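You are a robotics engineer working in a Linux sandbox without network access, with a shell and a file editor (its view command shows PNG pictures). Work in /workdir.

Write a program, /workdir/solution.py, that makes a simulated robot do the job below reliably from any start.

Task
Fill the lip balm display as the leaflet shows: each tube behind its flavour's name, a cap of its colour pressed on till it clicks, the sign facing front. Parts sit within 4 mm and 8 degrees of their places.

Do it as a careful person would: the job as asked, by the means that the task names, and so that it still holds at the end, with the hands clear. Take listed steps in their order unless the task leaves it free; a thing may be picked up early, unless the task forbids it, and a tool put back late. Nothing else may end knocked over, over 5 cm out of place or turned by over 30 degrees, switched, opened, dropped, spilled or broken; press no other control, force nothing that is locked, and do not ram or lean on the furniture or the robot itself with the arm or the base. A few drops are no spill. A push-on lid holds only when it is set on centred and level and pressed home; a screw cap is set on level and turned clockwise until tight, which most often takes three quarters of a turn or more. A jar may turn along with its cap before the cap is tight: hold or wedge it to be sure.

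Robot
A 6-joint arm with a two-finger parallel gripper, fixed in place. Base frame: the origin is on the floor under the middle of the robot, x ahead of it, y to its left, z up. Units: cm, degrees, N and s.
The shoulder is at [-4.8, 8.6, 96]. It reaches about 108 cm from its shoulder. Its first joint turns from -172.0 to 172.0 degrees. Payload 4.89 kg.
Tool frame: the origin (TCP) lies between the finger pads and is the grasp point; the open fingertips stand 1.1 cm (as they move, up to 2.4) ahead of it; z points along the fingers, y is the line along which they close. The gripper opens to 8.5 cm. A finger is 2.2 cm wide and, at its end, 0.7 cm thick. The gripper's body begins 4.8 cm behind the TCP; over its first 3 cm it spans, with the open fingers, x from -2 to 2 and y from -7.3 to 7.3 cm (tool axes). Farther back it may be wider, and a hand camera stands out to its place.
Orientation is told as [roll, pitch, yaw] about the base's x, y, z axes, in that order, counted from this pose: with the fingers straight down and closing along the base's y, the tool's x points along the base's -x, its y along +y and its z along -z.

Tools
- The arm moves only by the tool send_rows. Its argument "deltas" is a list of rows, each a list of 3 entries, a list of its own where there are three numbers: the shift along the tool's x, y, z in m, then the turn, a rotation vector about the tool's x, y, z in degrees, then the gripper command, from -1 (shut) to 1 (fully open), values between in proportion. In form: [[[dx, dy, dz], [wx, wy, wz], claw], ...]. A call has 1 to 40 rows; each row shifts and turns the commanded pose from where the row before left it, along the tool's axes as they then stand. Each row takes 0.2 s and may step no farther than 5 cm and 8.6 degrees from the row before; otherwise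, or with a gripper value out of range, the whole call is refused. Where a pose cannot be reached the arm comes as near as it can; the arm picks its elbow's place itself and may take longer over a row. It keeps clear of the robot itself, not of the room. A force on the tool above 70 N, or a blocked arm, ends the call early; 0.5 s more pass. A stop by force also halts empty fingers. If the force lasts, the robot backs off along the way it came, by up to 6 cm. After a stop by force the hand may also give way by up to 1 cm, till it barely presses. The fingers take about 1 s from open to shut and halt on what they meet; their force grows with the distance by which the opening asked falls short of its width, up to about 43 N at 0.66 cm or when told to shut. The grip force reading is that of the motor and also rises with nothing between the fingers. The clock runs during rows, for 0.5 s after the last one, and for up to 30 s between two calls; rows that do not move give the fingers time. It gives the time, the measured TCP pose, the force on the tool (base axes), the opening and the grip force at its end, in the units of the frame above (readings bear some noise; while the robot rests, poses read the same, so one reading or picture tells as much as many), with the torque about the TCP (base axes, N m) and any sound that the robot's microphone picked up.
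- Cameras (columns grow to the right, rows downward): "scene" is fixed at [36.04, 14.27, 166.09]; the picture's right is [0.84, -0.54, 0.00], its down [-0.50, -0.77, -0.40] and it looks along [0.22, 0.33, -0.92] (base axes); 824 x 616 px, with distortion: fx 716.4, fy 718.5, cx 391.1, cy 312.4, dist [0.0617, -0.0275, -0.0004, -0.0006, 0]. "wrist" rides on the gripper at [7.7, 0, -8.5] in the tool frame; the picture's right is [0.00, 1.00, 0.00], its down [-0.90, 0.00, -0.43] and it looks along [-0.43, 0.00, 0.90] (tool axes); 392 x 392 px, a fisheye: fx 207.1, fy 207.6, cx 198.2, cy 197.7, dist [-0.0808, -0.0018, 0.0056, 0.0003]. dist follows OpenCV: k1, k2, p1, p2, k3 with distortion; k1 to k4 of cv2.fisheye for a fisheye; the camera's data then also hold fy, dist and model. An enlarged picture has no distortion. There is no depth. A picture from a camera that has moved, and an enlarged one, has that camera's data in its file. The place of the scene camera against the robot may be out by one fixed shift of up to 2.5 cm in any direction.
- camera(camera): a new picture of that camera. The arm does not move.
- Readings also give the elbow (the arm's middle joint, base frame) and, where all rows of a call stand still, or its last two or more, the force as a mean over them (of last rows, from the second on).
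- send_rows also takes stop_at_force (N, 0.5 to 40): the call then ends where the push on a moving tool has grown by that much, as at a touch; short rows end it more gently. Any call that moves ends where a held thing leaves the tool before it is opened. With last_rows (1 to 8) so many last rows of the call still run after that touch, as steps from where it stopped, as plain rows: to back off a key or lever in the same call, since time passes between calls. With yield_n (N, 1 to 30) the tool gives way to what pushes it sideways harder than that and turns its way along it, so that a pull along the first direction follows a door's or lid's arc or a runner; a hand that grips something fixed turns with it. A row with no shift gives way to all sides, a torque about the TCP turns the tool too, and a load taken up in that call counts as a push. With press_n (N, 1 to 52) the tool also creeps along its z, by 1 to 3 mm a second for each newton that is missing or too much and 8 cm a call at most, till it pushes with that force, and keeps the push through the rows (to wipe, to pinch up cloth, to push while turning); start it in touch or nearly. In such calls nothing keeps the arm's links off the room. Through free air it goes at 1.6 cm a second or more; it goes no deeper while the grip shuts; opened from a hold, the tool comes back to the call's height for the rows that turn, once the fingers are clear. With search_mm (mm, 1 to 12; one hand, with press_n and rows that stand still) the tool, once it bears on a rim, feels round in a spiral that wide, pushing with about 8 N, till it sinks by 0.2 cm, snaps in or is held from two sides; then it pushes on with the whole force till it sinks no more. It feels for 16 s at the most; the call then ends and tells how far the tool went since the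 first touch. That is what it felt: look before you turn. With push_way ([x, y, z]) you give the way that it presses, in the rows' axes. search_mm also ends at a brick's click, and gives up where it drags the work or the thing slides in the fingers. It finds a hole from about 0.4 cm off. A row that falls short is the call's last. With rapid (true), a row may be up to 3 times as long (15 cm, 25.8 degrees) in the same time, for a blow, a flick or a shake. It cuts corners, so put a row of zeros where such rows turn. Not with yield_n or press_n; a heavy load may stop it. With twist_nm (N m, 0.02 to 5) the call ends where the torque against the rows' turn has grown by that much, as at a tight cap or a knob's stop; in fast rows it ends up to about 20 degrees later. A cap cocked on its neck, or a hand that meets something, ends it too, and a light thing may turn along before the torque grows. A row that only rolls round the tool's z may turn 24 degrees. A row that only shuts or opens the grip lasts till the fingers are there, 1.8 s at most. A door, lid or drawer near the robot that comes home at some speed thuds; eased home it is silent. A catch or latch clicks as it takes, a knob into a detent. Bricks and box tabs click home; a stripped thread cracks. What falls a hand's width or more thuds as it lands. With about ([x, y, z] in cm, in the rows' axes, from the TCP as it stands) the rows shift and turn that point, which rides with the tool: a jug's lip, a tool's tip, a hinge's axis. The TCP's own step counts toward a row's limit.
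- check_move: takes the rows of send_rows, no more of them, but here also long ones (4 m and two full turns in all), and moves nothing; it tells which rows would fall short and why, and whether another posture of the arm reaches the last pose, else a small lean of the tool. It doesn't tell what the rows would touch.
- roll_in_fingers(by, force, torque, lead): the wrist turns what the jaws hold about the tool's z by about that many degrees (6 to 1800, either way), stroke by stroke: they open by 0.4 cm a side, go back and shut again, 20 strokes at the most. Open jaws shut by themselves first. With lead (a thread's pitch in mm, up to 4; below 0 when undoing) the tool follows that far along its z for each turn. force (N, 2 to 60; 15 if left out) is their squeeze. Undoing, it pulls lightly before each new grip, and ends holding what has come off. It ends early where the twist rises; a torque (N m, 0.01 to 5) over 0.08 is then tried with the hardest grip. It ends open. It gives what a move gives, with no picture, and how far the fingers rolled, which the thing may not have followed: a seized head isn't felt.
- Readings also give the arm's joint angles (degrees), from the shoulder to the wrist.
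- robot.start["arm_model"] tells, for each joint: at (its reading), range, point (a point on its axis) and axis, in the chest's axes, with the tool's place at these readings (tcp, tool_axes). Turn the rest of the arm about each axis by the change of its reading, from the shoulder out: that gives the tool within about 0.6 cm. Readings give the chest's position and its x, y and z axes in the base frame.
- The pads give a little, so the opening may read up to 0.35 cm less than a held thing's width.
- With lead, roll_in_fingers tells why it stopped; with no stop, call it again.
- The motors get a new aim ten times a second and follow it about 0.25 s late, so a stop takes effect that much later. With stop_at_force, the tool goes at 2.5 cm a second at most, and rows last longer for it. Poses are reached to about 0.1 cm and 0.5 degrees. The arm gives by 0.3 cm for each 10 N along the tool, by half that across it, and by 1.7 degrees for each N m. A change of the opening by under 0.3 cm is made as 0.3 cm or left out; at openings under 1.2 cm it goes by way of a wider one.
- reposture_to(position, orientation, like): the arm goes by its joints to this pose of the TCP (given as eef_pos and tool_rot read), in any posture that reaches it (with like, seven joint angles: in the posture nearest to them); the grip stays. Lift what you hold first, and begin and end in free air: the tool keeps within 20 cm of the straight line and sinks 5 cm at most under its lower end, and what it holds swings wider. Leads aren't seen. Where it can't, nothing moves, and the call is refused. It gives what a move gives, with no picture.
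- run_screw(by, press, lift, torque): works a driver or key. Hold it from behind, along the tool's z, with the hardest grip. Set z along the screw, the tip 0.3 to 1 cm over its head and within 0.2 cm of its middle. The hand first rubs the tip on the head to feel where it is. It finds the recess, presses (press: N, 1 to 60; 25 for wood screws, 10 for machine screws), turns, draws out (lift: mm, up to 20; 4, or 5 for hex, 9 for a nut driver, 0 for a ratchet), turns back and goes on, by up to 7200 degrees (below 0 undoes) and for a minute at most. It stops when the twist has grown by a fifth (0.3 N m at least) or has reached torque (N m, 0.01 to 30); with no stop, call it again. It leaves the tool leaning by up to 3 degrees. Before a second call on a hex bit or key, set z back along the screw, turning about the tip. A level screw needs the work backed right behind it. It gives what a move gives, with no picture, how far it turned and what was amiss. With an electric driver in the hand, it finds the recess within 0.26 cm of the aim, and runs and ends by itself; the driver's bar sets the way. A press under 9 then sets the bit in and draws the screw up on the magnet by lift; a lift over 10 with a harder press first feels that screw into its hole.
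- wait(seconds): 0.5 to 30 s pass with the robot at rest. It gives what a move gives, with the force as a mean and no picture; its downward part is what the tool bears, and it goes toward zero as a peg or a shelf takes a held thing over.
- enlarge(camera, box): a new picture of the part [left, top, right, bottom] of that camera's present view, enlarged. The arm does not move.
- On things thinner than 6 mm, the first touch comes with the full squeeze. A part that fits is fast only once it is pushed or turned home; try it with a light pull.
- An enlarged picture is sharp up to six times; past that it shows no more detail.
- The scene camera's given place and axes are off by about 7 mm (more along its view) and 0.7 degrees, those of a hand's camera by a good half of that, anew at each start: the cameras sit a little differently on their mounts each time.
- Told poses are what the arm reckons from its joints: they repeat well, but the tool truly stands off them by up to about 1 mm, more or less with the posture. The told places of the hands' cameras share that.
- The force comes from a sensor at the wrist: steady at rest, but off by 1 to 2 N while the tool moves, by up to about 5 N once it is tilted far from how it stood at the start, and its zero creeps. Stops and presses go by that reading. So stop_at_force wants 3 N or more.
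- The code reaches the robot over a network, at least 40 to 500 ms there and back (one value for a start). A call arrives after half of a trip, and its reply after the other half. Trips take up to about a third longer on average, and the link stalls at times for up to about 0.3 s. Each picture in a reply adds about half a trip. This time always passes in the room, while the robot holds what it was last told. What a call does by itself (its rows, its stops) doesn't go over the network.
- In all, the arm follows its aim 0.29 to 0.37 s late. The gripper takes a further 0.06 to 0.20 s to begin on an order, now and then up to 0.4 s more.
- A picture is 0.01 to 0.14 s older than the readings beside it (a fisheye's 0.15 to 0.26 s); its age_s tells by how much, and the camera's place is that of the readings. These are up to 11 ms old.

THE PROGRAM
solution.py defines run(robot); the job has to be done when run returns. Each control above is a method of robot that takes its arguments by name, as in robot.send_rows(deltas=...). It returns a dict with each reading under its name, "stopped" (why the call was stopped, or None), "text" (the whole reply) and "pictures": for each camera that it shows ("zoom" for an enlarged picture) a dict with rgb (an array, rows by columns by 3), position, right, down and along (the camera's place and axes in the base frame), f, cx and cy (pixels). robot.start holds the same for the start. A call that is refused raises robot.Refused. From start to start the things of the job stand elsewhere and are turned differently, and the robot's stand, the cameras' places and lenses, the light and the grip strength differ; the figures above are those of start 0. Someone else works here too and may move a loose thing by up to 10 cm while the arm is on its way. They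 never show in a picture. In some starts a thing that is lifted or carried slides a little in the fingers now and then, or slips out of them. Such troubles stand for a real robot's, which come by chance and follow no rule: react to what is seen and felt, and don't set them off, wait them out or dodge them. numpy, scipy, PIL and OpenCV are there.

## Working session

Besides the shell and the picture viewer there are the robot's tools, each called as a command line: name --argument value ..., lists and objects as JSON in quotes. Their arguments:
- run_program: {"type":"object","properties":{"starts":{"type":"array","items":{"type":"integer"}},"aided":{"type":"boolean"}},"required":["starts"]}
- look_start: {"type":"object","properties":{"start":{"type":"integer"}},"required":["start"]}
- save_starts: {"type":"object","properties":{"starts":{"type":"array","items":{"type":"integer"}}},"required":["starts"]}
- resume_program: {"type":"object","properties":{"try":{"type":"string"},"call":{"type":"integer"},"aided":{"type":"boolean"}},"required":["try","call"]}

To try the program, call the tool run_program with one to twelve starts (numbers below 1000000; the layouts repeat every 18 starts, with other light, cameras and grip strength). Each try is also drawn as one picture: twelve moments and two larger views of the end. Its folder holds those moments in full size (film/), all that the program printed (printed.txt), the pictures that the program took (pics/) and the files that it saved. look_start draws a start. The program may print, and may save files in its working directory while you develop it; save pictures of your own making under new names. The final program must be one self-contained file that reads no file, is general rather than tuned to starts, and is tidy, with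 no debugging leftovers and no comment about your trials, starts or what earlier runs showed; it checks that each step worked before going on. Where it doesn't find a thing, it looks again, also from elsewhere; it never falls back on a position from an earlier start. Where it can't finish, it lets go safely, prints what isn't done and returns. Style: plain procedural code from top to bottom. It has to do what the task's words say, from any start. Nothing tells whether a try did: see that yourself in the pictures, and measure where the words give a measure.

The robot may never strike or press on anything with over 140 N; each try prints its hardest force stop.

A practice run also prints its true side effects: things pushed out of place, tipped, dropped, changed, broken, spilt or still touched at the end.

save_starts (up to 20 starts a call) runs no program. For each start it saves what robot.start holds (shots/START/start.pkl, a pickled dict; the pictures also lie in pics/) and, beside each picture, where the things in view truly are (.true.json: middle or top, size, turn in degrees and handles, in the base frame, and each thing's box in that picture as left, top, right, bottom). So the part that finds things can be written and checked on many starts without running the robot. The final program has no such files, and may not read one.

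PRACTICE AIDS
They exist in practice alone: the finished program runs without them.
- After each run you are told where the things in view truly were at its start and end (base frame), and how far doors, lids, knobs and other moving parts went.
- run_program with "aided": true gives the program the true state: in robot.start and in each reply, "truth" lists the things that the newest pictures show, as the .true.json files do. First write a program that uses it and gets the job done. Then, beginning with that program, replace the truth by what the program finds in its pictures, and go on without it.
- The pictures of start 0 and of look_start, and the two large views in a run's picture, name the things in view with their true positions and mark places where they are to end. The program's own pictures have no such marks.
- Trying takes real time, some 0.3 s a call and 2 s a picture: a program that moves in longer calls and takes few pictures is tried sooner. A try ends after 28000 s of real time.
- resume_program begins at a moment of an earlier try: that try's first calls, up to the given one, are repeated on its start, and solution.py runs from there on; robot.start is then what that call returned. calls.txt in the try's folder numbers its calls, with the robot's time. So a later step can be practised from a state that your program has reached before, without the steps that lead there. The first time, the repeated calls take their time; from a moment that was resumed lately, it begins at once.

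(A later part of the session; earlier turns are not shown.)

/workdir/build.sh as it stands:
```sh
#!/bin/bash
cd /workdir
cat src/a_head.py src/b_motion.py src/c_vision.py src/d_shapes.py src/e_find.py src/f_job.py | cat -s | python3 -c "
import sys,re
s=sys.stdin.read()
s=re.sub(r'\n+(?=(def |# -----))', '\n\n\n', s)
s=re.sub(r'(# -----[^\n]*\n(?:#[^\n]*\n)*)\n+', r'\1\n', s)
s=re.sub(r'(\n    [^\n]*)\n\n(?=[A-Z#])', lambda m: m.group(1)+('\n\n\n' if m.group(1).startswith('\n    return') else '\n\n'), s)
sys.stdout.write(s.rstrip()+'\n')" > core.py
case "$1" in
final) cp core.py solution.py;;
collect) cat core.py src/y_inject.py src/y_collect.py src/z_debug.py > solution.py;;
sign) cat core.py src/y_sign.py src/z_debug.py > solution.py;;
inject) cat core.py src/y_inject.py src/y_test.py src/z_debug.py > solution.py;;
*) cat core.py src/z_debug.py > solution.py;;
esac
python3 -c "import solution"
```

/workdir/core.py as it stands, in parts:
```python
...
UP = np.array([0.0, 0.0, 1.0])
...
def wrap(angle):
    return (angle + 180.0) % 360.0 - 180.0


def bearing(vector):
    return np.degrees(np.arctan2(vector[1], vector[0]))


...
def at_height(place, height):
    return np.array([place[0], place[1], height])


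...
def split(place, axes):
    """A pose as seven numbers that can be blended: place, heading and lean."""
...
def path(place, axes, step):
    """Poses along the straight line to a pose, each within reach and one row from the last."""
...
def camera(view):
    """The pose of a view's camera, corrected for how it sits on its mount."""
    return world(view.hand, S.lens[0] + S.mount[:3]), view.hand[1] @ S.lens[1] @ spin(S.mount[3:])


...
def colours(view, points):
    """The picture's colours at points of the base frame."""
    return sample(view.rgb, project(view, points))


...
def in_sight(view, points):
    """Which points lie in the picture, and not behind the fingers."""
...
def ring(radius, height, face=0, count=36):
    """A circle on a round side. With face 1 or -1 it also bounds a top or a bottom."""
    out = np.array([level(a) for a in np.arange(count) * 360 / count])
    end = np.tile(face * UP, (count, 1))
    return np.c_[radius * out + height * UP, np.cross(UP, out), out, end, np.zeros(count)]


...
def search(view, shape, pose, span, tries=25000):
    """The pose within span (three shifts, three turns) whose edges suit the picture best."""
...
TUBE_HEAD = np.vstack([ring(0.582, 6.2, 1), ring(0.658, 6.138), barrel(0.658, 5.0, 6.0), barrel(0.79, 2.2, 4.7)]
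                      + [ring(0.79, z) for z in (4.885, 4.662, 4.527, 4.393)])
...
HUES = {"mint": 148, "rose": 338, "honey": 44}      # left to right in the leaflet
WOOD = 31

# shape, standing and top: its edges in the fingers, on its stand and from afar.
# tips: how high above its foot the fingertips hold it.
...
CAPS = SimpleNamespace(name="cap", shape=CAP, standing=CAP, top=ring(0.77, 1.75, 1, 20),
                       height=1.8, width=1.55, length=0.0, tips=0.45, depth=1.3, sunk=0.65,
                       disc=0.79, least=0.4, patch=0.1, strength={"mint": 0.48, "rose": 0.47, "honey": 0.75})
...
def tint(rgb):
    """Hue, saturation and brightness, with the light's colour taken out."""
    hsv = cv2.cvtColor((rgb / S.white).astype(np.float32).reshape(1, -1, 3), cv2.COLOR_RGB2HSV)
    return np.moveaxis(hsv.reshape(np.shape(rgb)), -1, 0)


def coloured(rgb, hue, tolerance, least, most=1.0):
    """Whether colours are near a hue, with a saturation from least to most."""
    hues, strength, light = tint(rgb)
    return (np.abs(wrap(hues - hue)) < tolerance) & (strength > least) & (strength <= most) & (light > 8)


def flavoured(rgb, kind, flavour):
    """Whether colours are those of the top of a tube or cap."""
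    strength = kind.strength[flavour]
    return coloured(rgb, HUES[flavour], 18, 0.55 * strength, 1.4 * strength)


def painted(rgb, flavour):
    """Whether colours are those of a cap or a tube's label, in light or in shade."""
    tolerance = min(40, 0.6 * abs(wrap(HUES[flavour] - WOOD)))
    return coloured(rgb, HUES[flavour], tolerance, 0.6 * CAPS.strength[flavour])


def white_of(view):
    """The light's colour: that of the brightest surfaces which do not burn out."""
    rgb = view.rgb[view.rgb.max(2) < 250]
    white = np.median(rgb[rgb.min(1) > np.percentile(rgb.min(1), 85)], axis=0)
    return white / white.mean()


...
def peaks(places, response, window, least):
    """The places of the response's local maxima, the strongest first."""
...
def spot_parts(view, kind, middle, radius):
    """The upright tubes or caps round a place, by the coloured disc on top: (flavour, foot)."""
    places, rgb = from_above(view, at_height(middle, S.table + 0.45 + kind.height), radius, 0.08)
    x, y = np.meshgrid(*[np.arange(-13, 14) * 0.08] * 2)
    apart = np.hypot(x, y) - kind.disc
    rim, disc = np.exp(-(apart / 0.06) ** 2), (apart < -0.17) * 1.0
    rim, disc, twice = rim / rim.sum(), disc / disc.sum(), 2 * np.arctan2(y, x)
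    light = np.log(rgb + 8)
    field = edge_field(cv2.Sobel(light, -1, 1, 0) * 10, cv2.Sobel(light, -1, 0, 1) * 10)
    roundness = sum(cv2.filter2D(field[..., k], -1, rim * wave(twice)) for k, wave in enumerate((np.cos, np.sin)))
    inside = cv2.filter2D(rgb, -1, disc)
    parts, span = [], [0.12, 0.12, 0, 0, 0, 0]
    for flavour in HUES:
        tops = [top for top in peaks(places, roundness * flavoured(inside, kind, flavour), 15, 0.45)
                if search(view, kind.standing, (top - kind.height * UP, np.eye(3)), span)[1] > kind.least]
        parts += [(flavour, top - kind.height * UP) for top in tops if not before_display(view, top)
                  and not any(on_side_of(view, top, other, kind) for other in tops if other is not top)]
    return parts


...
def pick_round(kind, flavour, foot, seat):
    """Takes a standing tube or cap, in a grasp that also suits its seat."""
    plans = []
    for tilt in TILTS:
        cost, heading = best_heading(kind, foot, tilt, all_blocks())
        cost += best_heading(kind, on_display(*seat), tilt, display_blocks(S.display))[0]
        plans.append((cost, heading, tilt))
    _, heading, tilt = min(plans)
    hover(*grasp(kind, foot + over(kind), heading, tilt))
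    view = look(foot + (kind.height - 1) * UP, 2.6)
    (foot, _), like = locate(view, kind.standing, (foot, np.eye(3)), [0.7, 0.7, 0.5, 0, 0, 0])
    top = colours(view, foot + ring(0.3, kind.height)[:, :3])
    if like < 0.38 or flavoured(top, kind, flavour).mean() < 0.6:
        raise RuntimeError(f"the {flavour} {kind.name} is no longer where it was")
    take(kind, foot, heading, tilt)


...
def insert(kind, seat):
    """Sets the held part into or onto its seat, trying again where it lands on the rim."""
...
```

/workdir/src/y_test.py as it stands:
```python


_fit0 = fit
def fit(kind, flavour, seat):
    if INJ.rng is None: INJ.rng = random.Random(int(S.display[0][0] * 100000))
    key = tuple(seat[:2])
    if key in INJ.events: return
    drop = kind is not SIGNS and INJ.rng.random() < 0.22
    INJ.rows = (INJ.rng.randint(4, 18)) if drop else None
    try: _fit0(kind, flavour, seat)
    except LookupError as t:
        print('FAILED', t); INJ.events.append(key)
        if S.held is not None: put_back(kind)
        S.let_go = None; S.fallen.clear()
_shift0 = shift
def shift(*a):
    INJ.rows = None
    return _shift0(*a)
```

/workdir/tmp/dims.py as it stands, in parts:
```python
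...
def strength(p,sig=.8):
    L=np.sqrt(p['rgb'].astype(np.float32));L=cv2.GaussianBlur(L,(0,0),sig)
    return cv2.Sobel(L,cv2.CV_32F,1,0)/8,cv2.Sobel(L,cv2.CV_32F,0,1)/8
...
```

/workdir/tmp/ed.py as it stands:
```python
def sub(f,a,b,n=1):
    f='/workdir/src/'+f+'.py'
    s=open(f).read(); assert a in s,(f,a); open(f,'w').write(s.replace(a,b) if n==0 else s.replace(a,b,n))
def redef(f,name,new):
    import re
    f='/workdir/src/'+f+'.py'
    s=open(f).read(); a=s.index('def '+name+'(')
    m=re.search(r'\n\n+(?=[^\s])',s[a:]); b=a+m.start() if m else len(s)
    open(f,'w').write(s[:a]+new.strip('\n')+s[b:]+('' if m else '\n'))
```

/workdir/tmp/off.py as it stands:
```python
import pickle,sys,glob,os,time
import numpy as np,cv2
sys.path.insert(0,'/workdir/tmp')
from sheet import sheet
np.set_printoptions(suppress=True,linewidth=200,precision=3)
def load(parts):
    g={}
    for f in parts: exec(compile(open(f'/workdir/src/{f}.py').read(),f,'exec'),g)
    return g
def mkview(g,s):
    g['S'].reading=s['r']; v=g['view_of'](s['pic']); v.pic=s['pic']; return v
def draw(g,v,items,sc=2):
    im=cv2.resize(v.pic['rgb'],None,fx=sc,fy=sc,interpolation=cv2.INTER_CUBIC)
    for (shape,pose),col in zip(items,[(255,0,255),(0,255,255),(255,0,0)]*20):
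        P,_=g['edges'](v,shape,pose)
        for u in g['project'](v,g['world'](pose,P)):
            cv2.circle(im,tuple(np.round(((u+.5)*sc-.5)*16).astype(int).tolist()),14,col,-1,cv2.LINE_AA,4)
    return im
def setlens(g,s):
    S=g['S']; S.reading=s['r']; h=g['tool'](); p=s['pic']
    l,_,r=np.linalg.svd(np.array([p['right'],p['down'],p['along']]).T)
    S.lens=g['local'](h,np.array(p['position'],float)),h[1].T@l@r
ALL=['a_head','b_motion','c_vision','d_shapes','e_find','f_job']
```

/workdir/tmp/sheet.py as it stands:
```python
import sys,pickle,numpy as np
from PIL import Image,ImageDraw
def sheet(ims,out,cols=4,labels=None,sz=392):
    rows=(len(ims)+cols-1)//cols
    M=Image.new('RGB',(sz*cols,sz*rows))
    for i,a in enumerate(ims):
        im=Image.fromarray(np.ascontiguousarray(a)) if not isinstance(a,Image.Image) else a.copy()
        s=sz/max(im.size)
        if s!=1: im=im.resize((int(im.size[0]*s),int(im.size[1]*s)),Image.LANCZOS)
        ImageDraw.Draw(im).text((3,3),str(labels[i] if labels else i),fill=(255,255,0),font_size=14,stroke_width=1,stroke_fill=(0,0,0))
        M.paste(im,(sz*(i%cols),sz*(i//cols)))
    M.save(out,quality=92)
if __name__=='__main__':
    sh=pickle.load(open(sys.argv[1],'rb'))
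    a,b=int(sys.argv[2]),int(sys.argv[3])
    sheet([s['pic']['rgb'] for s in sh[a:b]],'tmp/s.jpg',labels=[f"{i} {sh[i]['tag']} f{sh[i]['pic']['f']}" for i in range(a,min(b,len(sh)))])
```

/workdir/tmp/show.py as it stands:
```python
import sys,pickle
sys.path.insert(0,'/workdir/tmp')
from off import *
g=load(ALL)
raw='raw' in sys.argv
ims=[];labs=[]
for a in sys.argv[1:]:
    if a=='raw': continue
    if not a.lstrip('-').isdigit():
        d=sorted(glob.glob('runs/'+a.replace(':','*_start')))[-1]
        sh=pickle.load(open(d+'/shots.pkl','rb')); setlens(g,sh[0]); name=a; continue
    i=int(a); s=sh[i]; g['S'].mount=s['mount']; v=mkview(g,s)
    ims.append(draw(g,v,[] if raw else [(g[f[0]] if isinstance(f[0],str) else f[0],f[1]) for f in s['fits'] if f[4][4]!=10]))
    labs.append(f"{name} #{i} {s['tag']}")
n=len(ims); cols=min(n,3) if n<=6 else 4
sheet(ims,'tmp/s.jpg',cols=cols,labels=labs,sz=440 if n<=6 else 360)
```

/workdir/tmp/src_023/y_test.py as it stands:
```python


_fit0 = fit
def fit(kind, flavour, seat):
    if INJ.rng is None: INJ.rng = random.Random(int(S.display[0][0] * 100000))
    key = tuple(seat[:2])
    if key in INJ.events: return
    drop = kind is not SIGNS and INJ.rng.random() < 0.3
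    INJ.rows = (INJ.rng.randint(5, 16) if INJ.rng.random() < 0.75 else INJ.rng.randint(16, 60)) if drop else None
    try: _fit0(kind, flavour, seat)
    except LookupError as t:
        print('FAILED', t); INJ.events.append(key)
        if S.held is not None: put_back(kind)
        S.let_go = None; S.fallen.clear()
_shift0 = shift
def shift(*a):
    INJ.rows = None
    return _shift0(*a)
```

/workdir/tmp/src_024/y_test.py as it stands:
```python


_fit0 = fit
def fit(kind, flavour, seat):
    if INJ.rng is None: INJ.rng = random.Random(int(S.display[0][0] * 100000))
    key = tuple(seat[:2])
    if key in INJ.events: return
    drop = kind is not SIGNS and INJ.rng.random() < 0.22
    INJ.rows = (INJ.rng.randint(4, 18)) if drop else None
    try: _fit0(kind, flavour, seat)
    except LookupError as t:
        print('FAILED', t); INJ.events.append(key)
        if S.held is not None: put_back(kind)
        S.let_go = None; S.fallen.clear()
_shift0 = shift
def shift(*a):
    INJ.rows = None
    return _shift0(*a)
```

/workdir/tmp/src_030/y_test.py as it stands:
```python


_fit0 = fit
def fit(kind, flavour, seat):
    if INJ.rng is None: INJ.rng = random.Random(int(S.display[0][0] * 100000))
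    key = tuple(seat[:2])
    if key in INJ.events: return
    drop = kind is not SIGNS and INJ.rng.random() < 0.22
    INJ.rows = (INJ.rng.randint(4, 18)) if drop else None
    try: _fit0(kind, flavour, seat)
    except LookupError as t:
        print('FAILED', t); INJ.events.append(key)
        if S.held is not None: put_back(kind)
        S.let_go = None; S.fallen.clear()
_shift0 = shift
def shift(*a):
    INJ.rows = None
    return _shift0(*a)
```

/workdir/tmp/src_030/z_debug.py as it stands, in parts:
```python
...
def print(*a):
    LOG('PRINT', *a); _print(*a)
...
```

```bash
cd /workdir && cat > tmp/mkset.py <<'EOF'
import sys,pickle,re
sys.path.insert(0,'/workdir/tmp')
from off import *
out=[];seen=set()
for d in sorted(glob.glob('runs/0[123]*'),reverse=True):
    if not os.path.exists(d+'/shots.pkl') or d.endswith('r'): continue
    n=int(d.split('start')[1])
    if n in seen: continue
    sh=pickle.load(open(d+'/shots.pkl','rb'))
    keep=[(i,s) for i,s in enumerate(sh) if s['tag'].startswith(('tm3','tr3','cm3','cr3')) and s['tag'].split()[-1] in('survey','parts_in_stock','pick_round') and s['pic'].get('model')!='fisheye']
    if not keep or 'white' not in sh[0]: continue
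    seen.add(n)
    txt=None
    out.append(dict(n=n,d=d,first=sh[0],keep=keep,aided=any(s['truth'] for s in sh)))
    print(d[5:],len(keep),int(out[-1]['aided']),end='; ')
pickle.dump(out,open('tmp/set.pkl','wb'))
lay={}
for f in glob.glob('shots/*/pics/000_scene.true.json')+glob.glob('shots/*/pics/000_wrist.true.json'):
    import json
    n=int(f.split('/')[1])%18; j=json.load(open(f)); j=j['things'] if isinstance(j,dict) and 'things' in j else j
    for t in j:
        c=t.get('centre') or t.get('middle')
        if 'lip balm' in t['name'] and 'display' not in t['name']: lay.setdefault(n,{})[tuple(np.round(c,0))]=(t['name'].split()[0],np.array(c))
print({k:len(v) for k,v in lay.items()})
pickle.dump({k:list(v.values()) for k,v in lay.items()},open('tmp/lay.pkl','wb'))
EOF
python3 tmp/mkset.py 2>&1 | tail -5 | cut -c1-1800
```

```text
031_start9006 18 1; 024_start30 22 1; 024_start29 24 1; 024_start28 20 1; 024_start27 22 1; 023_start515 19 0; 023_start514 20 0; 023_start513 22 0; 023_start512 22 0; 023_start511 20 0; 023_start510 20 0; 023_start509 24 0; 023_start508 20 0; 023_start507 18 0; 023_start506 22 0; 023_start505 22 0; 023_start504 19 0; 022_start410 20 0; 022_start391 22 0; 022_start374 24 0; 022_start356 22 0; 022_start341 22 0; 022_start323 20 0; 022_start317 20 0; 022_start316 22 0; 022_start315 22 0; 022_start314 20 0; 022_start313 21 0; 022_start312 22 0; 021_start311 22 0; 021_start310 21 0; 021_start309 22 0; 021_start308 22 0; 021_start307 22 0; 021_start306 22 0; 021_start305 18 0; 021_start304 20 0; 021_start303 22 0; 021_start302 22 0; 021_start301 21 0; 021_start300 22 0; 020_start22 25 1; 020_start19 21 1; 020_start116 22 1; 020_start110 21 1; 019_start25 19 1; 018_start23 22 1; 017_start24 24 1; 017_start18 22 1; 016_start214 22 0; 016_start210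 20 0; 016_start209 18 0; 016_start208 18 0; 016_start207 20 0; 016_start206 22 0; 016_start205 20 0; 016_start204 22 0; 016_start203 20 0; 016_start202 22 0; 016_start201 22 0; 016_start200 22 0; 014_start5007 22 0; 014_start4006 22 0; 014_start3005 22 0; 014_start2004 22 0; 014_start133 18 0; 014_start131 20 0; 014_start124 22 0; 014_start121 22 0; 014_start120 20 0; 014_start118 22 0; 014_start117 22 0; 014_start1003 18 0; 013_start125 22 1; 013_start123 22 1; 013_start122 20 1; 013_start119 20 1; 013_start114 22 1; 013_start112 18 1; 013_start111 22 1; 013_start109 24 1; 013_start108 22 1; {11: 9, 2: 9, 3: 9, 10: 9, 4: 10, 0: 9, 9: 9, 1: 9, 17: 9, 16: 9, 14: 9, 6: 9, 5: 9, 13: 9, 8: 9, 7: 9, 12: 9, 15: 9}
```

```bash
cd /workdir && cat > tmp/e1.py <<'EOF'
import sys; sys.path.insert(0,'/workdir/tmp')
from ed import *
sub('e_find','''def white_of(view):''','''def has_flavour(view, kind, foot, flavour):
    """Whether a standing part has a flavour: by its top, or by its label where a tube's pale top burns out."""
    top = colours(view, foot + ring(0.3, kind.height)[:, :3]).mean(0)
    if kind is CAPS or top.max() < BURNT:
        return flavoured(top, kind, flavour)
    toward = bearing(camera(view)[0] - foot)
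    label = [foot + 0.79 * level(toward + turn) + z * UP for turn in range(-60, 61, 15) for z in (1.8, 2.5, 3.2, 3.9)]
    return painted(colours(view, np.array(label)), flavour).mean() > 0.4


def white_of(view):''')
sub('e_find','view.rgb.max(2) < 250]','view.rgb.max(2) < BURNT]')
sub('e_find','''        tops = [top for top in peaks(places, roundness * flavoured(inside, kind, flavour), 15, 0.45)
                if search(view, kind.standing, (top - kind.height * UP, np.eye(3)), span)[1] > kind.least]
''','''        possible = flavoured(inside, kind, flavour) | (inside.max(2) > BURNT)
        tops = [top for top in peaks(places, roundness * possible, 15, 0.45)
                if has_flavour(view, kind, top - kind.height * UP, flavour)
                and search(view, kind.standing, (top - kind.height * UP, np.eye(3)), span)[1] > kind.least]
''')
sub('d_shapes','WOOD = 31\n','WOOD = 31\nBURNT = 248                                         # a colour value from which a picture burns out\n')
sub('f_job','''    top = colours(view, foot + ring(0.3, kind.height)[:, :3])
    if like < 0.38 or flavoured(top, kind, flavour).mean() < 0.6:''','''    if like < 0.38 or not has_flavour(view, kind, foot, flavour):''')
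EOF
python3 tmp/e1.py
cat > tmp/ev.py <<'EOF'
import sys,pickle,collections
sys.path.insert(0,'/workdir/tmp')
from off import *
from multiprocessing import Pool
SET=pickle.load(open('tmp/set.pkl','rb')); LAY=pickle.load(open('tmp/lay.pkl','rb'))
def loadsrc(dirn):
    g={}
    for f in ALL: exec(compile(open(f'{dirn}/{f}.py').read(),f,'exec'),g)
    return g
G={'old':loadsrc('tmp/src_030'),'new':loadsrc('src')}
def gained(s,k):
    if k==1: return s
    return dict(s,pic=dict(s['pic'],rgb=np.clip(s['pic']['rgb']*k,0,255).astype(np.uint8)))
def job(a):
    r,level=a; res=[]
    truth=LAY[r['n']%18]
    # gain from the brightness of the tube tops in the first close view
    g=G['new']; S=g['S']; setlens(g,r['first'])
    k=1
    if level:
        st=[s for i,s in r['keep'] if s['tag'].startswith('tm3') and s['tag'].endswith(('parts_in_stock'))] or [s for i,s in r['keep'] if s['tag'].startswith('tm3')][7:8]
        S.mount=st[0]['mount']; v=mkview(g,st[0]); tops=g['colours'](v,np.array([c+[0,0,3.1] for _,c in truth])).max(1); k=level/np.median(tops[tops>0]) if (tops>0).any() else 1
    for name,g in G.items():
        S=g['S']; setlens(g,r['first'])
        for i,s in r['keep']:
            fn=s['tag'].split()[-1]
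            if fn=='pick_round' or not s['tag'].startswith('tm3'): continue
            S.mount=s['mount']; S.display=s['display']; S.table=s['display'][0][2]; S.white=s['white']; S.fitted=[]
            v=mkview(g,gained(s,k)); eye,ax=g['camera'](v)
            mid=eye+ax[:,2]*(S.table+(4 if fn=='survey' else 6.6)-eye[2])/ax[2,2]
            parts=g['spot_parts'](v,g['TUBES'],mid,20 if fn=='survey' else 13)
            vis=[(f,c) for f,c in truth if g['in_sight'](v,np.array([c+[0,0,3.1],c])).all() and np.abs(c-mid)[:2].max()<(19 if fn=='survey' else 12)]
            tp=wrong=fp=0
            for f,p in parts:
                m=[t for t,c in truth if np.hypot(*(c-p)[:2])<0.9]
                if not m: fp+=1
                elif m[0]==f: tp+=1
                else: wrong+=1
            res.append((name,fn,r['n'],i,len(vis),tp,wrong,fp))
    return res
if __name__=='__main__':
    step=int(sys.argv[1])
    for level in map(float,sys.argv[2:]):
        with Pool(8) as p: R=sum(p.map(job,[(r,level) for r in SET[::step]]),[])
        for name in G:
            for fn in ('survey','parts_in_stock'):
                a=np.array([x[4:] for x in R if x[:2]==(name,fn)]).sum(0); print(level,name,fn,'visible %d right %d wrong %d false %d'%tuple(a))
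        print('   worst new:',[(x[2],x[3],x[4:]) for x in sorted([x for x in R if x[0]=='new'],key=lambda x:x[5]-x[4]-3*x[6])[:6]])
EOF
nproc; time OMP_NUM_THREADS=1 python3 tmp/ev.py 2 0 280 350
```

```text
2
0.0 old survey visible 649 right 711 wrong 0 false 64
0.0 old parts_in_stock visible 348 right 352 wrong 0 false 1
0.0 new survey visible 649 right 724 wrong 0 false 54
0.0 new parts_in_stock visible 348 right 350 wrong 0 false 2
   worst new: [(9006, 24, (9, 3, 0, 0)), (9006, 29, (6, 0, 0, 2)), (9006, 26, (6, 4, 0, 0)), (508, 25, (7, 5, 0, 1)), (504, 24, (9, 7, 0, 1)), (504, 23, (9, 8, 0, 0))]
280.0 old survey visible 649 right 373 wrong 0 false 76
280.0 old parts_in_stock visible 348 right 185 wrong 0 false 20
280.0 new survey visible 649 right 611 wrong 0 false 55
280.0 new parts_in_stock visible 348 right 167 wrong 0 false 12
   worst new: [(27, 26, (9, 1, 0, 1)), (27, 27, (9, 1, 0, 1)), (312, 25, (9, 1, 0, 0)), (121, 24, (9, 1, 0, 0)), (9006, 24, (9, 2, 0, 0)), (316, 25, (9, 2, 0, 0))]
350.0 old survey visible 649 right 18 wrong 0 false 124
350.0 old parts_in_stock visible 348 right 4 wrong 0 false 27
350.0 new survey visible 649 right 467 wrong 0 false 57
350.0 new parts_in_stock visible 348 right 57 wrong 0 false 22
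   worst new: [(9006, 24, (9, 0, 0, 0)), (29, 25, (9, 0, 0, 1)), (27, 27, (9, 0, 0, 1)), (514, 24, (9, 0, 0, 1)), (510, 24, (9, 0, 0, 1)), (504, 24, (9, 0, 0, 1))]
real	3m10.416s
user	6m7.474s
sys	0m2.841s
```

```bash
cd /workdir && cat > tmp/ev2.py <<'EOF'
import sys,pickle,collections
sys.path.insert(0,'/workdir/tmp')
from off import *
SET=pickle.load(open('tmp/set.pkl','rb')); LAY=pickle.load(open('tmp/lay.pkl','rb'))
g=load(ALL); globals().update({k:v for k,v in g.items() if not k.startswith('__')})
rows=[]
for r in SET[::2]:
    truth=LAY[r['n']%18]; setlens(g,r['first'])
    st=[s for i,s in r['keep'] if s['tag'].startswith('tm3') and s['tag'].endswith(('parts_in_stock'))] or [s for i,s in r['keep'] if s['tag'].startswith('tm3')][7:8]
    s=st[0]; S.mount=s['mount']; S.white=s['white']; S.display=s['display']; S.table=s['display'][0][2]
    v=mkview(g,s); tops=colours(v,np.array([c+[0,0,3.1] for _,c in truth])).max(1); k=float(sys.argv[1])/np.median(tops[tops>0])
    v0=v; v=mkview(g,dict(s,pic=dict(s['pic'],rgb=np.clip(s['pic']['rgb']*k,0,255).astype(np.uint8))))
    for f,c in truth:
        foot=at_height(c,S.table+0.45)
        if not in_sight(v,np.array([foot,foot+6.2*UP])).all(): continue
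        pose,l0=search(v0,TUBE_HEAD,(foot,np.eye(3)),[0.5,0.5,0,0,0,0]); foot=pose[0]
        l=search(v,TUBE_HEAD,(foot,np.eye(3)),[0.12,0.12,0,0,0,0])[1]
        e=camera(v)[0]-foot-3*UP; ang=np.degrees(np.arctan2(np.hypot(*e[:2]),e[2])); toward=bearing(e)
        row=[ang,l0,l]
        for turns,zs in ((range(-60,61,15),(1.8,2.5,3.2,3.9)),(range(-30,31,15),(1.6,2.0,2.4,2.8,3.2))):
            rgb=colours(v,np.array([foot+0.79*level(toward+t)+z*UP for t in turns for z in zs]))
            row+=[painted(rgb,f).mean(),max(painted(rgb,o).mean() for o in HUES if o!=f)]
        h,sat,_=tint(rgb); 
        mean=rgb.mean(0); hm,sm,_=tint(mean)
        row+=[wrap(hm-HUES[f]),sm/CAPS.strength[f],list(HUES).index(f)]
        rows.append(row)
R=np.array(rows,float)
for fl in range(3):
  for lo,hi in ((0,5),(5,8),(8,12),(12,16),(16,30)):
    m=R[(R[:,0]>=lo)&(R[:,0]<hi)&(R[:,-1]==fl)]
    if len(m): print(list(HUES)[fl],lo,hi,len(m),'like0 %.2f like p10 %.2f med %.2f | A own p10 %.2f med %.2f other max %.2f | B own p10 %.2f med %.2f other %.2f | hue %.0f..%.0f sat p10 %.2f med %.2f'%(np.median(m[:,1]),np.percentile(m[:,2],10),np.median(m[:,2]),np.percentile(m[:,3],10),np.median(m[:,3]),m[:,4].max(),np.percentile(m[:,5],10),np.median(m[:,5]),m[:,6].max(),*np.percentile(m[:,7],[5,95]),np.percentile(m[:,8],10),np.median(m[:,8])))
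EOF
python3 tmp/ev2.py 340
```

```text
mint 0 5 21 like0 0.81 like p10 0.70 med 0.75 | A own p10 0.00 med 0.00 other max 0.00 | B own p10 0.00 med 0.00 other 0.00 | hue -24..58 sat p10 0.05 med 0.09
mint 5 8 22 like0 0.78 like p10 0.63 med 0.70 | A own p10 0.00 med 0.00 other max 0.00 | B own p10 0.00 med 0.00 other 0.00 | hue -10..19 sat p10 0.17 med 0.21
mint 8 12 29 like0 0.76 like p10 0.66 med 0.71 | A own p10 0.00 med 0.00 other max 0.00 | B own p10 0.00 med 0.00 other 0.00 | hue -9..14 sat p10 0.24 med 0.30
mint 12 16 7 like0 0.69 like p10 0.62 med 0.65 | A own p10 0.00 med 0.00 other max 0.00 | B own p10 0.00 med 0.00 other 0.00 | hue 0..10 sat p10 0.25 med 0.41
mint 16 30 42 like0 0.53 like p10 0.39 med 0.47 | A own p10 0.00 med 0.22 other max 0.00 | B own p10 0.00 med 0.46 other 0.00 | hue -5..3 sat p10 0.50 med 0.58
rose 5 8 15 like0 0.82 like p10 0.67 med 0.69 | A own p10 0.00 med 0.00 other max 0.00 | B own p10 0.00 med 0.00 other 0.00 | hue -21..1 sat p10 0.26 med 0.32
rose 8 12 24 like0 0.82 like p10 0.71 med 0.73 | A own p10 0.00 med 0.00 other max 0.00 | B own p10 0.00 med 0.00 other 0.00 | hue -4..4 sat p10 0.40 med 0.49
rose 12 16 19 like0 0.69 like p10 0.48 med 0.56 | A own p10 0.00 med 0.19 other max 0.00 | B own p10 0.00 med 0.32 other 0.00 | hue -1..10 sat p10 0.48 med 0.57
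rose 16 30 63 like0 0.69 like p10 0.36 med 0.60 | A own p10 0.23 med 0.47 other max 0.00 | B own p10 0.36 med 0.68 other 0.00 | hue -0..10 sat p10 0.55 med 0.64
honey 0 5 5 like0 0.87 like p10 0.68 med 0.73 | A own p10 0.00 med 0.00 other max 0.00 | B own p10 0.00 med 0.00 other 0.00 | hue -11..-6 sat p10 0.10 med 0.12
honey 5 8 17 like0 0.84 like p10 0.61 med 0.69 | A own p10 0.00 med 0.00 other max 0.00 | B own p10 0.00 med 0.00 other 0.00 | hue -12..-6 sat p10 0.17 med 0.26
honey 8 12 16 like0 0.77 like p10 0.56 med 0.66 | A own p10 0.00 med 0.00 other max 0.00 | B own p10 0.00 med 0.00 other 0.00 | hue -9..-5 sat p10 0.27 med 0.34
honey 12 16 15 like0 0.74 like p10 0.53 med 0.71 | A own p10 0.00 med 0.06 other max 0.00 | B own p10 0.00 med 0.08 other 0.00 | hue -7..-4 sat p10 0.43 med 0.53
honey 16 30 72 like0 0.69 like p10 0.40 med 0.62 | A own p10 0.03 med 0.33 other max 0.00 | B own p10 0.08 med 0.60 other 0.00 | hue -7..-4 sat p10 0.52 med 0.61
```

```bash
cd /workdir && cat > tmp/e1.py <<'EOF'
import sys; sys.path.insert(0,'/workdir/tmp')
from ed import *
redef('e_find','has_flavour','''
def has_flavour(view, kind, foot, flavour):
    """Whether a standing part has a flavour: by its top, or by its label where a tube's pale top burns out."""
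    top = colours(view, foot + ring(0.3, kind.height)[:, :3]).mean(0)
    if kind is CAPS or top.max() < BURNT:
        return flavoured(top, kind, flavour)
    toward = bearing(camera(view)[0] - foot)
    label = [foot + 0.79 * level(toward + turn) + z * UP for turn in (-30, 0, 30) for z in np.arange(1.6, 3.3, 0.2)]
    return coloured(colours(view, np.array(label)).mean(0), HUES[flavour], 20, 0.4 * kind.strength[flavour])
''')
EOF
python3 tmp/e1.py; sed -i 's/Pool(8)/Pool(2)/' tmp/ev.py; time OMP_NUM_THREADS=1 python3 tmp/ev.py 2 0 280 350 | grep -v " old "
```

```text
0.0 new survey visible 649 right 738 wrong 0 false 55
0.0 new parts_in_stock visible 348 right 351 wrong 0 false 1
   worst new: [(9006, 29, (6, 2, 0, 2)), (508, 25, (7, 5, 0, 1)), (9006, 26, (6, 5, 0, 0)), (504, 24, (9, 8, 0, 0)), (304, 20, (3, 2, 0, 0)), (304, 21, (3, 2, 0, 0))]
280.0 new survey visible 649 right 719 wrong 0 false 52
280.0 new parts_in_stock visible 348 right 337 wrong 0 false 1
   worst new: [(27, 27, (9, 6, 0, 0)), (9006, 29, (6, 4, 0, 1)), (508, 25, (7, 5, 0, 1)), (316, 25, (9, 7, 0, 0)), (9006, 24, (9, 8, 0, 0)), (9006, 26, (6, 5, 0, 0))]
350.0 new survey visible 649 right 625 wrong 0 false 56
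350.0 new parts_in_stock visible 348 right 286 wrong 0 false 11
   worst new: [(9006, 24, (9, 2, 0, 0)), (9006, 29, (6, 0, 0, 2)), (27, 27, (9, 4, 0, 1)), (508, 25, (7, 2, 0, 1)), (323, 23, (9, 4, 0, 0)), (304, 24, (9, 5, 0, 1))]
real	3m15.475s
user	5m45.699s
sys	0m17.227s
```

```bash
cd /workdir && ./build.sh && awk 'length>118' core.py
```

```text
(no output)
```

run_program --starts '[9006,9005,20041,20015]' --aided true

```text
start 9006: the program ran to its end; ended at 1135 s after 622 calls; force stops 0; side effects: none; picture: runs/037_start9006/film.png
truly, at the start (base frame, cm): lip balm display middle [64.3, 40.9, 78.2], turned -110.0 degrees; mint lip balm middle [59.3, 60.3, 77.6], turned -93.0 degrees; mint lip balm middle [54.5, 56.0, 77.6], turned -43.0 degrees; mint lip balm middle [64.1, 64.7, 77.6], turned 7.0 degrees; rose lip balm middle [55.0, 65.2, 77.6], turned -93.0 degrees; rose lip balm middle [59.1, 55.8, 77.6], turned -43.0 degrees; rose lip balm middle [63.9, 60.1, 77.6], turned 7.0 degrees; honey lip balm middle [54.7, 60.6, 77.6], turned -93.0 degrees; honey lip balm middle [59.6, 64.9, 77.6], turned -43.0 degrees; honey lip balm middle [63.7, 55.5, 77.6], turned 7.0 degrees; display sign middle [66.1, 19.1, 78.0], turned -86.0 degrees; green cap middle [45.7, 16.6, 75.3], turned -102.0 degrees; green cap middle [51.4, 23.8, 75.3], turned -102.0 degrees; green cap middle [54.6, 18.9, 75.3], turned -102.0 degrees; pink cap middle [46.5, 20.6, 75.3], turned -102.0 degrees; pink cap middle [55.5, 23.0, 75.3], turned -102.0 degrees
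truly, at the end (base frame, cm): lip balm display middle [64.3, 40.9, 78.2], turned -110.0 degrees; mint lip balm middle [64.6, 46.2, 79.7], turned -149.0 degrees; mint lip balm middle [68.8, 44.6, 80.9], turned -104.0 degrees; mint lip balm middle [60.5, 47.6, 78.5], turned -57.0 degrees; rose lip balm middle [63.0, 41.4, 79.7], turned -156.0 degrees; rose lip balm middle [67.1, 39.9, 80.9], turned -104.0 degrees; rose lip balm middle [58.8, 42.9, 78.5], turned -53.0 degrees; honey lip balm middle [65.4, 35.3, 80.9], turned -155.0 degrees; honey lip balm middle [57.1, 38.2, 78.5], turned -102.0 degrees; honey lip balm middle [61.2, 36.7, 79.7], turned -53.0 degrees; display sign middle [70.5, 38.6, 84.4], turned -110.0 degrees; green cap middle [68.8, 44.6, 83.6], turned -165.0 degrees; green cap middle [64.6, 46.2, 82.4], turned 0.0 degrees; green cap middle [60.5, 47.6, 81.2], turned -126.0 degrees; pink cap middle [67.1, 39.9, 83.6], turned -168.0 degrees; pink cap middle [58.8, 42.9, 81.2], turned -87.0 degrees
real 582 cpu 60

start 9005: the program ran to its end; ended at 1352 s after 621 calls; force stops 0; side effects: none; picture: runs/037_start9005/film.png
truly, at the start (base frame, cm): lip balm display middle [65.8, 41.1, 78.2], turned -105.0 degrees; mint lip balm middle [66.9, 61.4, 77.6], turned -84.0 degrees; mint lip balm middle [62.8, 56.4, 77.6], turned -34.0 degrees; mint lip balm middle [71.0, 66.5, 77.6], turned 16.0 degrees; rose lip balm middle [61.8, 65.5, 77.6], turned -84.0 degrees; rose lip balm middle [67.4, 56.9, 77.6], turned -34.0 degrees; rose lip balm middle [71.5, 61.9, 77.6], turned 16.0 degrees; honey lip balm middle [62.3, 60.9, 77.6], turned -84.0 degrees; honey lip balm middle [66.4, 66.0, 77.6], turned -34.0 degrees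; honey lip balm middle [72.0, 57.4, 77.6], turned 16.0 degrees; display sign middle [73.2, 16.5, 78.0], turned -105.0 degrees; green cap middle [49.4, 14.9, 75.3], turned -95.0 degrees; green cap middle [54.2, 22.8, 75.3], turned -95.0 degrees; green cap middle [58.0, 18.3, 75.3], turned -95.0 degrees; pink cap middle [49.7, 19.0, 75.3], turned -95.0 degrees; pink cap middle [58.3, 22.4, 75.3], turned -95.0 degrees
truly, at the end (base frame, cm): lip balm display middle [65.8, 41.1, 78.2], turned -105.0 degrees; mint lip balm middle [65.7, 46.4, 79.7], turned -144.0 degrees; mint lip balm middle [69.9, 45.2, 80.9], turned -93.0 degrees; mint lip balm middle [61.4, 47.5, 78.5], turned -44.0 degrees; rose lip balm middle [60.0, 42.7, 78.5], turned -145.0 degrees; rose lip balm middle [68.6, 40.4, 80.9], turned -64.0 degrees; rose lip balm middle [64.3, 41.6, 79.7], turned -14.0 degrees; honey lip balm middle [67.3, 35.6, 80.9], turned -175.0 degrees; honey lip balm middle [58.7, 37.8, 78.5], turned -96.0 degrees; honey lip balm middle [63.1, 36.7, 79.7], turned -29.0 degrees; display sign middle [72.1, 39.4, 84.4], turned -105.0 degrees; green cap middle [69.9, 45.2, 83.6], turned -65.0 degrees; green cap middle [65.7, 46.4, 82.4], turned -110.0 degrees; green cap middle [61.4, 47.5, 81.2], turned -110.0 degrees; pink cap middle [68.6, 40.4, 83.6], turned -65.0 degrees; pink cap middle [60.0, 42.7, 81.2], turned -80.0 degrees
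Trying again: the rose tube is no longer where it was.
Trying again: the rose tube is no longer where it was.
real 644 cpu 52

start 20041: the program ran to its end; ended at 1265 s after 617 calls; force stops 0; side effects: none; picture: runs/037_start20041/film.png
truly, at the start (base frame, cm): lip balm display middle [66.2, 39.9, 78.2], turned -77.0 degrees; mint lip balm middle [54.4, 60.0, 77.6], turned -69.0 degrees; mint lip balm middle [51.8, 54.1, 77.6], turned -19.0 degrees; mint lip balm middle [57.1, 65.9, 77.6], turned 31.0 degrees; rose lip balm middle [48.5, 62.7, 77.6], turned -69.0 degrees; rose lip balm middle [56.1, 55.7, 77.6], turned -19.0 degrees; rose lip balm middle [58.8, 61.6, 77.6], turned 31.0 degrees; honey lip balm middle [50.1, 58.4, 77.6], turned -69.0 degrees; honey lip balm middle [52.8, 64.3, 77.6], turned -19.0 degrees; honey lip balm middle [60.4, 57.3, 77.6], turned 31.0 degrees; display sign middle [70.0, 17.1, 78.0], turned -115.0 degrees; green cap middle [49.0, 16.2, 75.3], turned -97.0 degrees; green cap middle [54.1, 23.9, 75.3], turned -97.0 degrees; green cap middle [57.7, 19.3, 75.3], turned -97.0 degrees; pink cap middle [49.5, 20.3, 75.3], turned -97.0 degrees; pink cap middle [58.2, 23.4, 75.3], turned -97.0 degrees
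truly, at the end (base frame, cm): lip balm display middle [66.2, 39.9, 78.2], turned -77.0 degrees; mint lip balm middle [63.7, 44.4, 79.7], turned -85.0 degrees; mint lip balm middle [68.0, 45.4, 80.9], turned -34.0 degrees; mint lip balm middle [59.4, 43.5, 78.5], turned 18.0 degrees; rose lip balm middle [64.7, 39.6, 79.7], turned -99.0 degrees; rose lip balm middle [69.1, 40.5, 80.9], turned -35.0 degrees; rose lip balm middle [60.5, 38.6, 78.5], turned 0.0 degrees; honey lip balm middle [70.2, 35.6, 80.9], turned -85.0 degrees; honey lip balm middle [61.5, 33.7, 78.5], turned -50.0 degrees; honey lip balm middle [65.9, 34.7, 79.7], turned 16.0 degrees; display sign middle [72.7, 41.4, 84.4], turned -78.0 degrees; green cap middle [68.0, 45.4, 83.6], turned -127.0 degrees; green cap middle [63.7, 44.4, 82.4], turned -113.0 degrees; green cap middle [59.4, 43.5, 81.2], turned -87.0 degrees; pink cap middle [69.1, 40.5, 83.6], turned -38.0 degrees; pink cap middle [60.5, 38.6, 81.2], turned -82.0 degrees
Trying again: the mint cap is no longer where it was.
real 625 cpu 52

start 20015: the program ran to its end; ended at 1172 s after 612 calls; force stops 0; side effects: none; picture: runs/037_start20015/film.png
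truly, at the start (base frame, cm): lip balm display middle [69.6, 31.1, 78.2], turned -98.0 degrees; mint lip balm middle [76.0, 50.2, 77.6], turned -82.0 degrees; mint lip balm middle [72.1, 45.0, 77.6], turned -32.0 degrees; mint lip balm middle [79.9, 55.4, 77.6], turned 18.0 degrees; rose lip balm middle [70.8, 54.1, 77.6], turned -82.0 degrees; rose lip balm middle [76.7, 45.6, 77.6], turned -32.0 degrees; rose lip balm middle [80.6, 50.9, 77.6], turned 18.0 degrees; honey lip balm middle [71.5, 49.5, 77.6], turned -82.0 degrees; honey lip balm middle [75.3, 54.7, 77.6], turned -32.0 degrees; honey lip balm middle [81.2, 46.3, 77.6], turned 18.0 degrees; display sign middle [73.4, 9.2, 78.0], turned -84.0 degrees; green cap middle [56.6, 4.5, 75.3], turned -86.0 degrees; green cap middle [60.2, 13.1, 75.3], turned -86.0 degrees; green cap middle [64.6, 9.2, 75.3], turned -86.0 degrees; pink cap middle [56.4, 8.7, 75.3], turned -86.0 degrees; pink cap middle [64.4, 13.3, 75.3], turned -86.0 degrees
truly, at the end (base frame, cm): lip balm display middle [69.6, 31.1, 78.2], turned -98.0 degrees; mint lip balm middle [68.8, 36.2, 79.7], turned -97.0 degrees; mint lip balm middle [73.2, 35.7, 80.9], turned -61.0 degrees; mint lip balm middle [64.4, 36.9, 78.5], turned -13.0 degrees; rose lip balm middle [68.1, 31.3, 79.7], turned -127.0 degrees; rose lip balm middle [72.5, 30.8, 80.9], turned -48.0 degrees; rose lip balm middle [63.8, 31.9, 78.5], turned -12.0 degrees; honey lip balm middle [71.8, 25.7, 80.9], turned -95.0 degrees; honey lip balm middle [63.0, 26.9, 78.5], turned -58.0 degrees; honey lip balm middle [67.5, 26.4, 79.7], turned 3.0 degrees; display sign middle [76.1, 30.2, 84.4], turned -98.0 degrees; green cap middle [73.2, 35.7, 83.6], turned -57.0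 degrees; green cap middle [68.8, 36.2, 82.4], turned -117.0 degrees; green cap middle [64.4, 36.9, 81.2], turned -27.0 degrees; pink cap middle [72.5, 30.8, 83.6], turned -57.0 degrees; pink cap middle [63.8, 31.9, 81.2], turned -72.0 degrees
real 578 cpu 52
```

```bash
cd /workdir && python3 tmp/stats.py 037 | cut -c1-330; grep -B3 PRINT runs/037_start9005/log.txt runs/037_start20041/log.txt | cut -c1-220 | head -20; cat tmp/ends.py | head -20
```

```text
locate_display ?             n  84 med 0.67 low 0.50(20041#92) 0.54(20041#97) 0.54(9006#100) dmax [0.18, 0.24, 0.41]
calibrate DISPLAY            n  20 med 0.84 low 0.80(9006#6) 0.82(20041#5) 0.82(9006#4) dmax [0.93, 0.53, 0.46]
centre_on_fingers ?          n   4 med 0.84 low 0.83(20041#8) 0.83(9005#8) 0.85(20015#8) dmax [0.0, 0.05, 0.0]
find_sign SIGN_IN_REST       n   5 med 0.71 low 0.27(20041#10) 0.66(9005#10) 0.71(20041#11) dmax [0.58, 0.31, 0.51]
pick_sign SIGN               n   8 med 0.82 low 0.75(9006#12) 0.77(20041#13) 0.79(9005#12) dmax [0.15, 0.09, 0.31]
measure_sign ?               n   4 med 0.70 low 0.69(9006#14) 0.70(20015#14) 0.71(9005#14) dmax [0.02, 0.04, 0.06]
sign_in_slot SIGN            n   4 med 0.79 low 0.73(9006#16) 0.77(20041#17) 0.80(9005#16) dmax [0.06, 0.24, 0.46]
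pick_round TUBE_HEAD         n  38 med 0.69 low 0.12(9005#101) 0.13(9005#69) 0.66(20041#30) dmax [0.3, 0.2, 0.44]
measure_entry HOLE           n  36 med 0.74 low 0.56(20041#37) 0.58(20041#68) 0.58(20041#98) dmax [0.12, 0.14, 0.02]
measure_held TUBE            n  36 med 0.65 low 0.59(20041#98) 0.61(20041#63) 0.61(20041#68) dmax [0.07, 0.03, 0.05]
stands_at TUBE_HEAD          n  36 med 0.78 low 0.72(9006#102) 0.73(20041#99) 0.74(20041#69) dmax [0.14, 0.16, 0.16]
pick_round CAP               n  37 med 0.75 low 0.01(20041#106) 0.65(20041#46) 0.66(20041#113) dmax [0.76, 0.39, 0.51]
measure_entry TUBE_HEAD      n  38 med 0.76 low 0.62(9006#86) 0.66(9006#116) 0.69(9005#88) dmax [0.12, 0.15, 0.08]
measure_held CAP             n  38 med 0.61 low 0.45(9005#93) 0.47(20041#115) 0.48(9006#116) dmax [0.08, 0.02, 0.07]
stands_at CAP                n  36 med 0.63 low 0.55(20015#88) 0.56(9005#94) 0.56(9006#92) dmax [0.2, 0.21, 0.19]
20041 cm-6 1056  Trying again: the mint cap is no longer where it was.; 9005 tr-2 614  Trying again: the rose tube is no longer where it was.; 9005 tr-6 1015  Trying again: the rose tube is no longer where it was.; 9006 ch-6 try2; 9006 ch-6 try3
runs/037_start9005/log.txt-597 == tr-2
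runs/037_start9005/log.txt-605   #68 parts m(71,67) r(72,62) r(62,64) h(66,66) h(72,57)
runs/037_start9005/log.txt-614   #69 pick_round TUBE_HEAD like 0.13 at [62.52, 63.83, 75.0] d [0.12, -0.0, 0.44] rot [0.0, 0.0, 0.0]
runs/037_start9005/log.txt:614 PRINT Trying again: the rose tube is no longer where it was.
--
runs/037_start9005/log.txt-998 == tr-6
runs/037_start9005/log.txt-1006   #100 parts r(62,64) h(66,66)
runs/037_start9005/log.txt-1015   #101 pick_round TUBE_HEAD like 0.12 at [62.7, 64.12, 74.55] d [0.3, 0.2, -0.01] rot [0.0, 0.0, 0.0]
runs/037_start9005/log.txt:1015 PRINT Trying again: the rose tube is no longer where it was.
--
runs/037_start20041/log.txt-1039 == cm-6
runs/037_start20041/log.txt-1045   #105 parts m(58,19) r(58,23) h(54,20)
runs/037_start20041/log.txt-1056   #106 pick_round CAP like 0.01 at [58.6, 18.78, 75.11] d [0.76, -0.39, 0.51] rot [0.0, 0.0, 0.0]
runs/037_start20041/log.txt:1056 PRINT Trying again: the mint cap is no longer where it was.
import sys,pickle
sys.path.insert(0,'/workdir/tmp')
from off import *
ims=[];labs=[]
for d in sorted(glob.glob(f'runs/{sys.argv[1]}*')):
    sh=pickle.load(open(d+'/shots.pkl','rb')); ims.append(sh[-1]['pic']['rgb']); labs.append(d[5:])
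sheet(ims,'tmp/s.jpg',cols=4,labels=labs,sz=340)
```

```bash
cd /workdir && python3 tmp/show.py raw 037:9005 68 100 037:20041 105 106 037:9006 -1 037:20015 -1; grep "== ch-6" -A22 runs/037_start9006/log.txt | grep "sink\|entry \|held " | cut -c1-170
```

```text
1064   sink 3.59 8 False z 77.16 foot  F [0.1, 0.7, 0.4] T [0.07, 0.03, 0.01] open 2.8 snap
1077   #121 measure_entry TUBE_HEAD like 0.7 at [57.08, 38.22, 75.56] d [-0.12, 0.05, 0.08] rot [-0.1, 0.1, -0.0]
1077   #121 measure_held CAP like 0.5 at [56.98, 38.15, 85.1] d [0.06, 0.01, 0.01] rot [0.0, 0.4, -0.0]
1077   held [-0.08, 0.01, 2.85] [0.1, 0.0, -0.0] []
1077   entry ([57.09, 38.21, 81.76], [-0.11, 0.06, 1.38]) 
1087   sink 2.0 4 True z 84.31 foot [57.11, 38.24, 81.46] F [-0.8, 1.0, 1.7] T [0.13, -0.04, 0.03] open 1.52 
1091   #122 measure_entry TUBE_HEAD like 0.73 at [57.08, 38.19, 75.51] d [-0.09, 0.06, 0.04] rot [-0.0, 0.1, 0.0]
1091   #122 measure_held CAP like 0.5 at [56.96, 38.06, 84.98] d [0.01, -0.01, -0.04] rot [0.0, 0.3, -0.0]
1091   held [-0.09, 0.0, 2.89] [0.1, 0.4, -0.0] []
1091   entry ([57.08, 38.18, 81.71], [-0.09, 0.06, 1.34]) 
1103   sink 2.0 4 True z 84.31 foot [57.14, 38.21, 81.42] F [-0.8, 0.6, 1.7] T [0.11, -0.08, 0.04] open 1.52 
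1107   #123 measure_entry TUBE_HEAD like 0.73 at [57.1, 38.21, 75.55] d [-0.12, 0.07, 0.08] rot [0.1, 0.1, 0.0]
1107   #123 measure_held CAP like 0.49 at [56.93, 38.12, 85.04] d [0.02, 0.01, -0.02] rot [0.0, 0.3, -0.0]
1107   held [-0.1, 0.01, 2.91] [0.1, 0.6, -0.0] []
1107   entry ([57.08, 38.2, 81.75], [-0.1, 0.06, 1.38]) 
```

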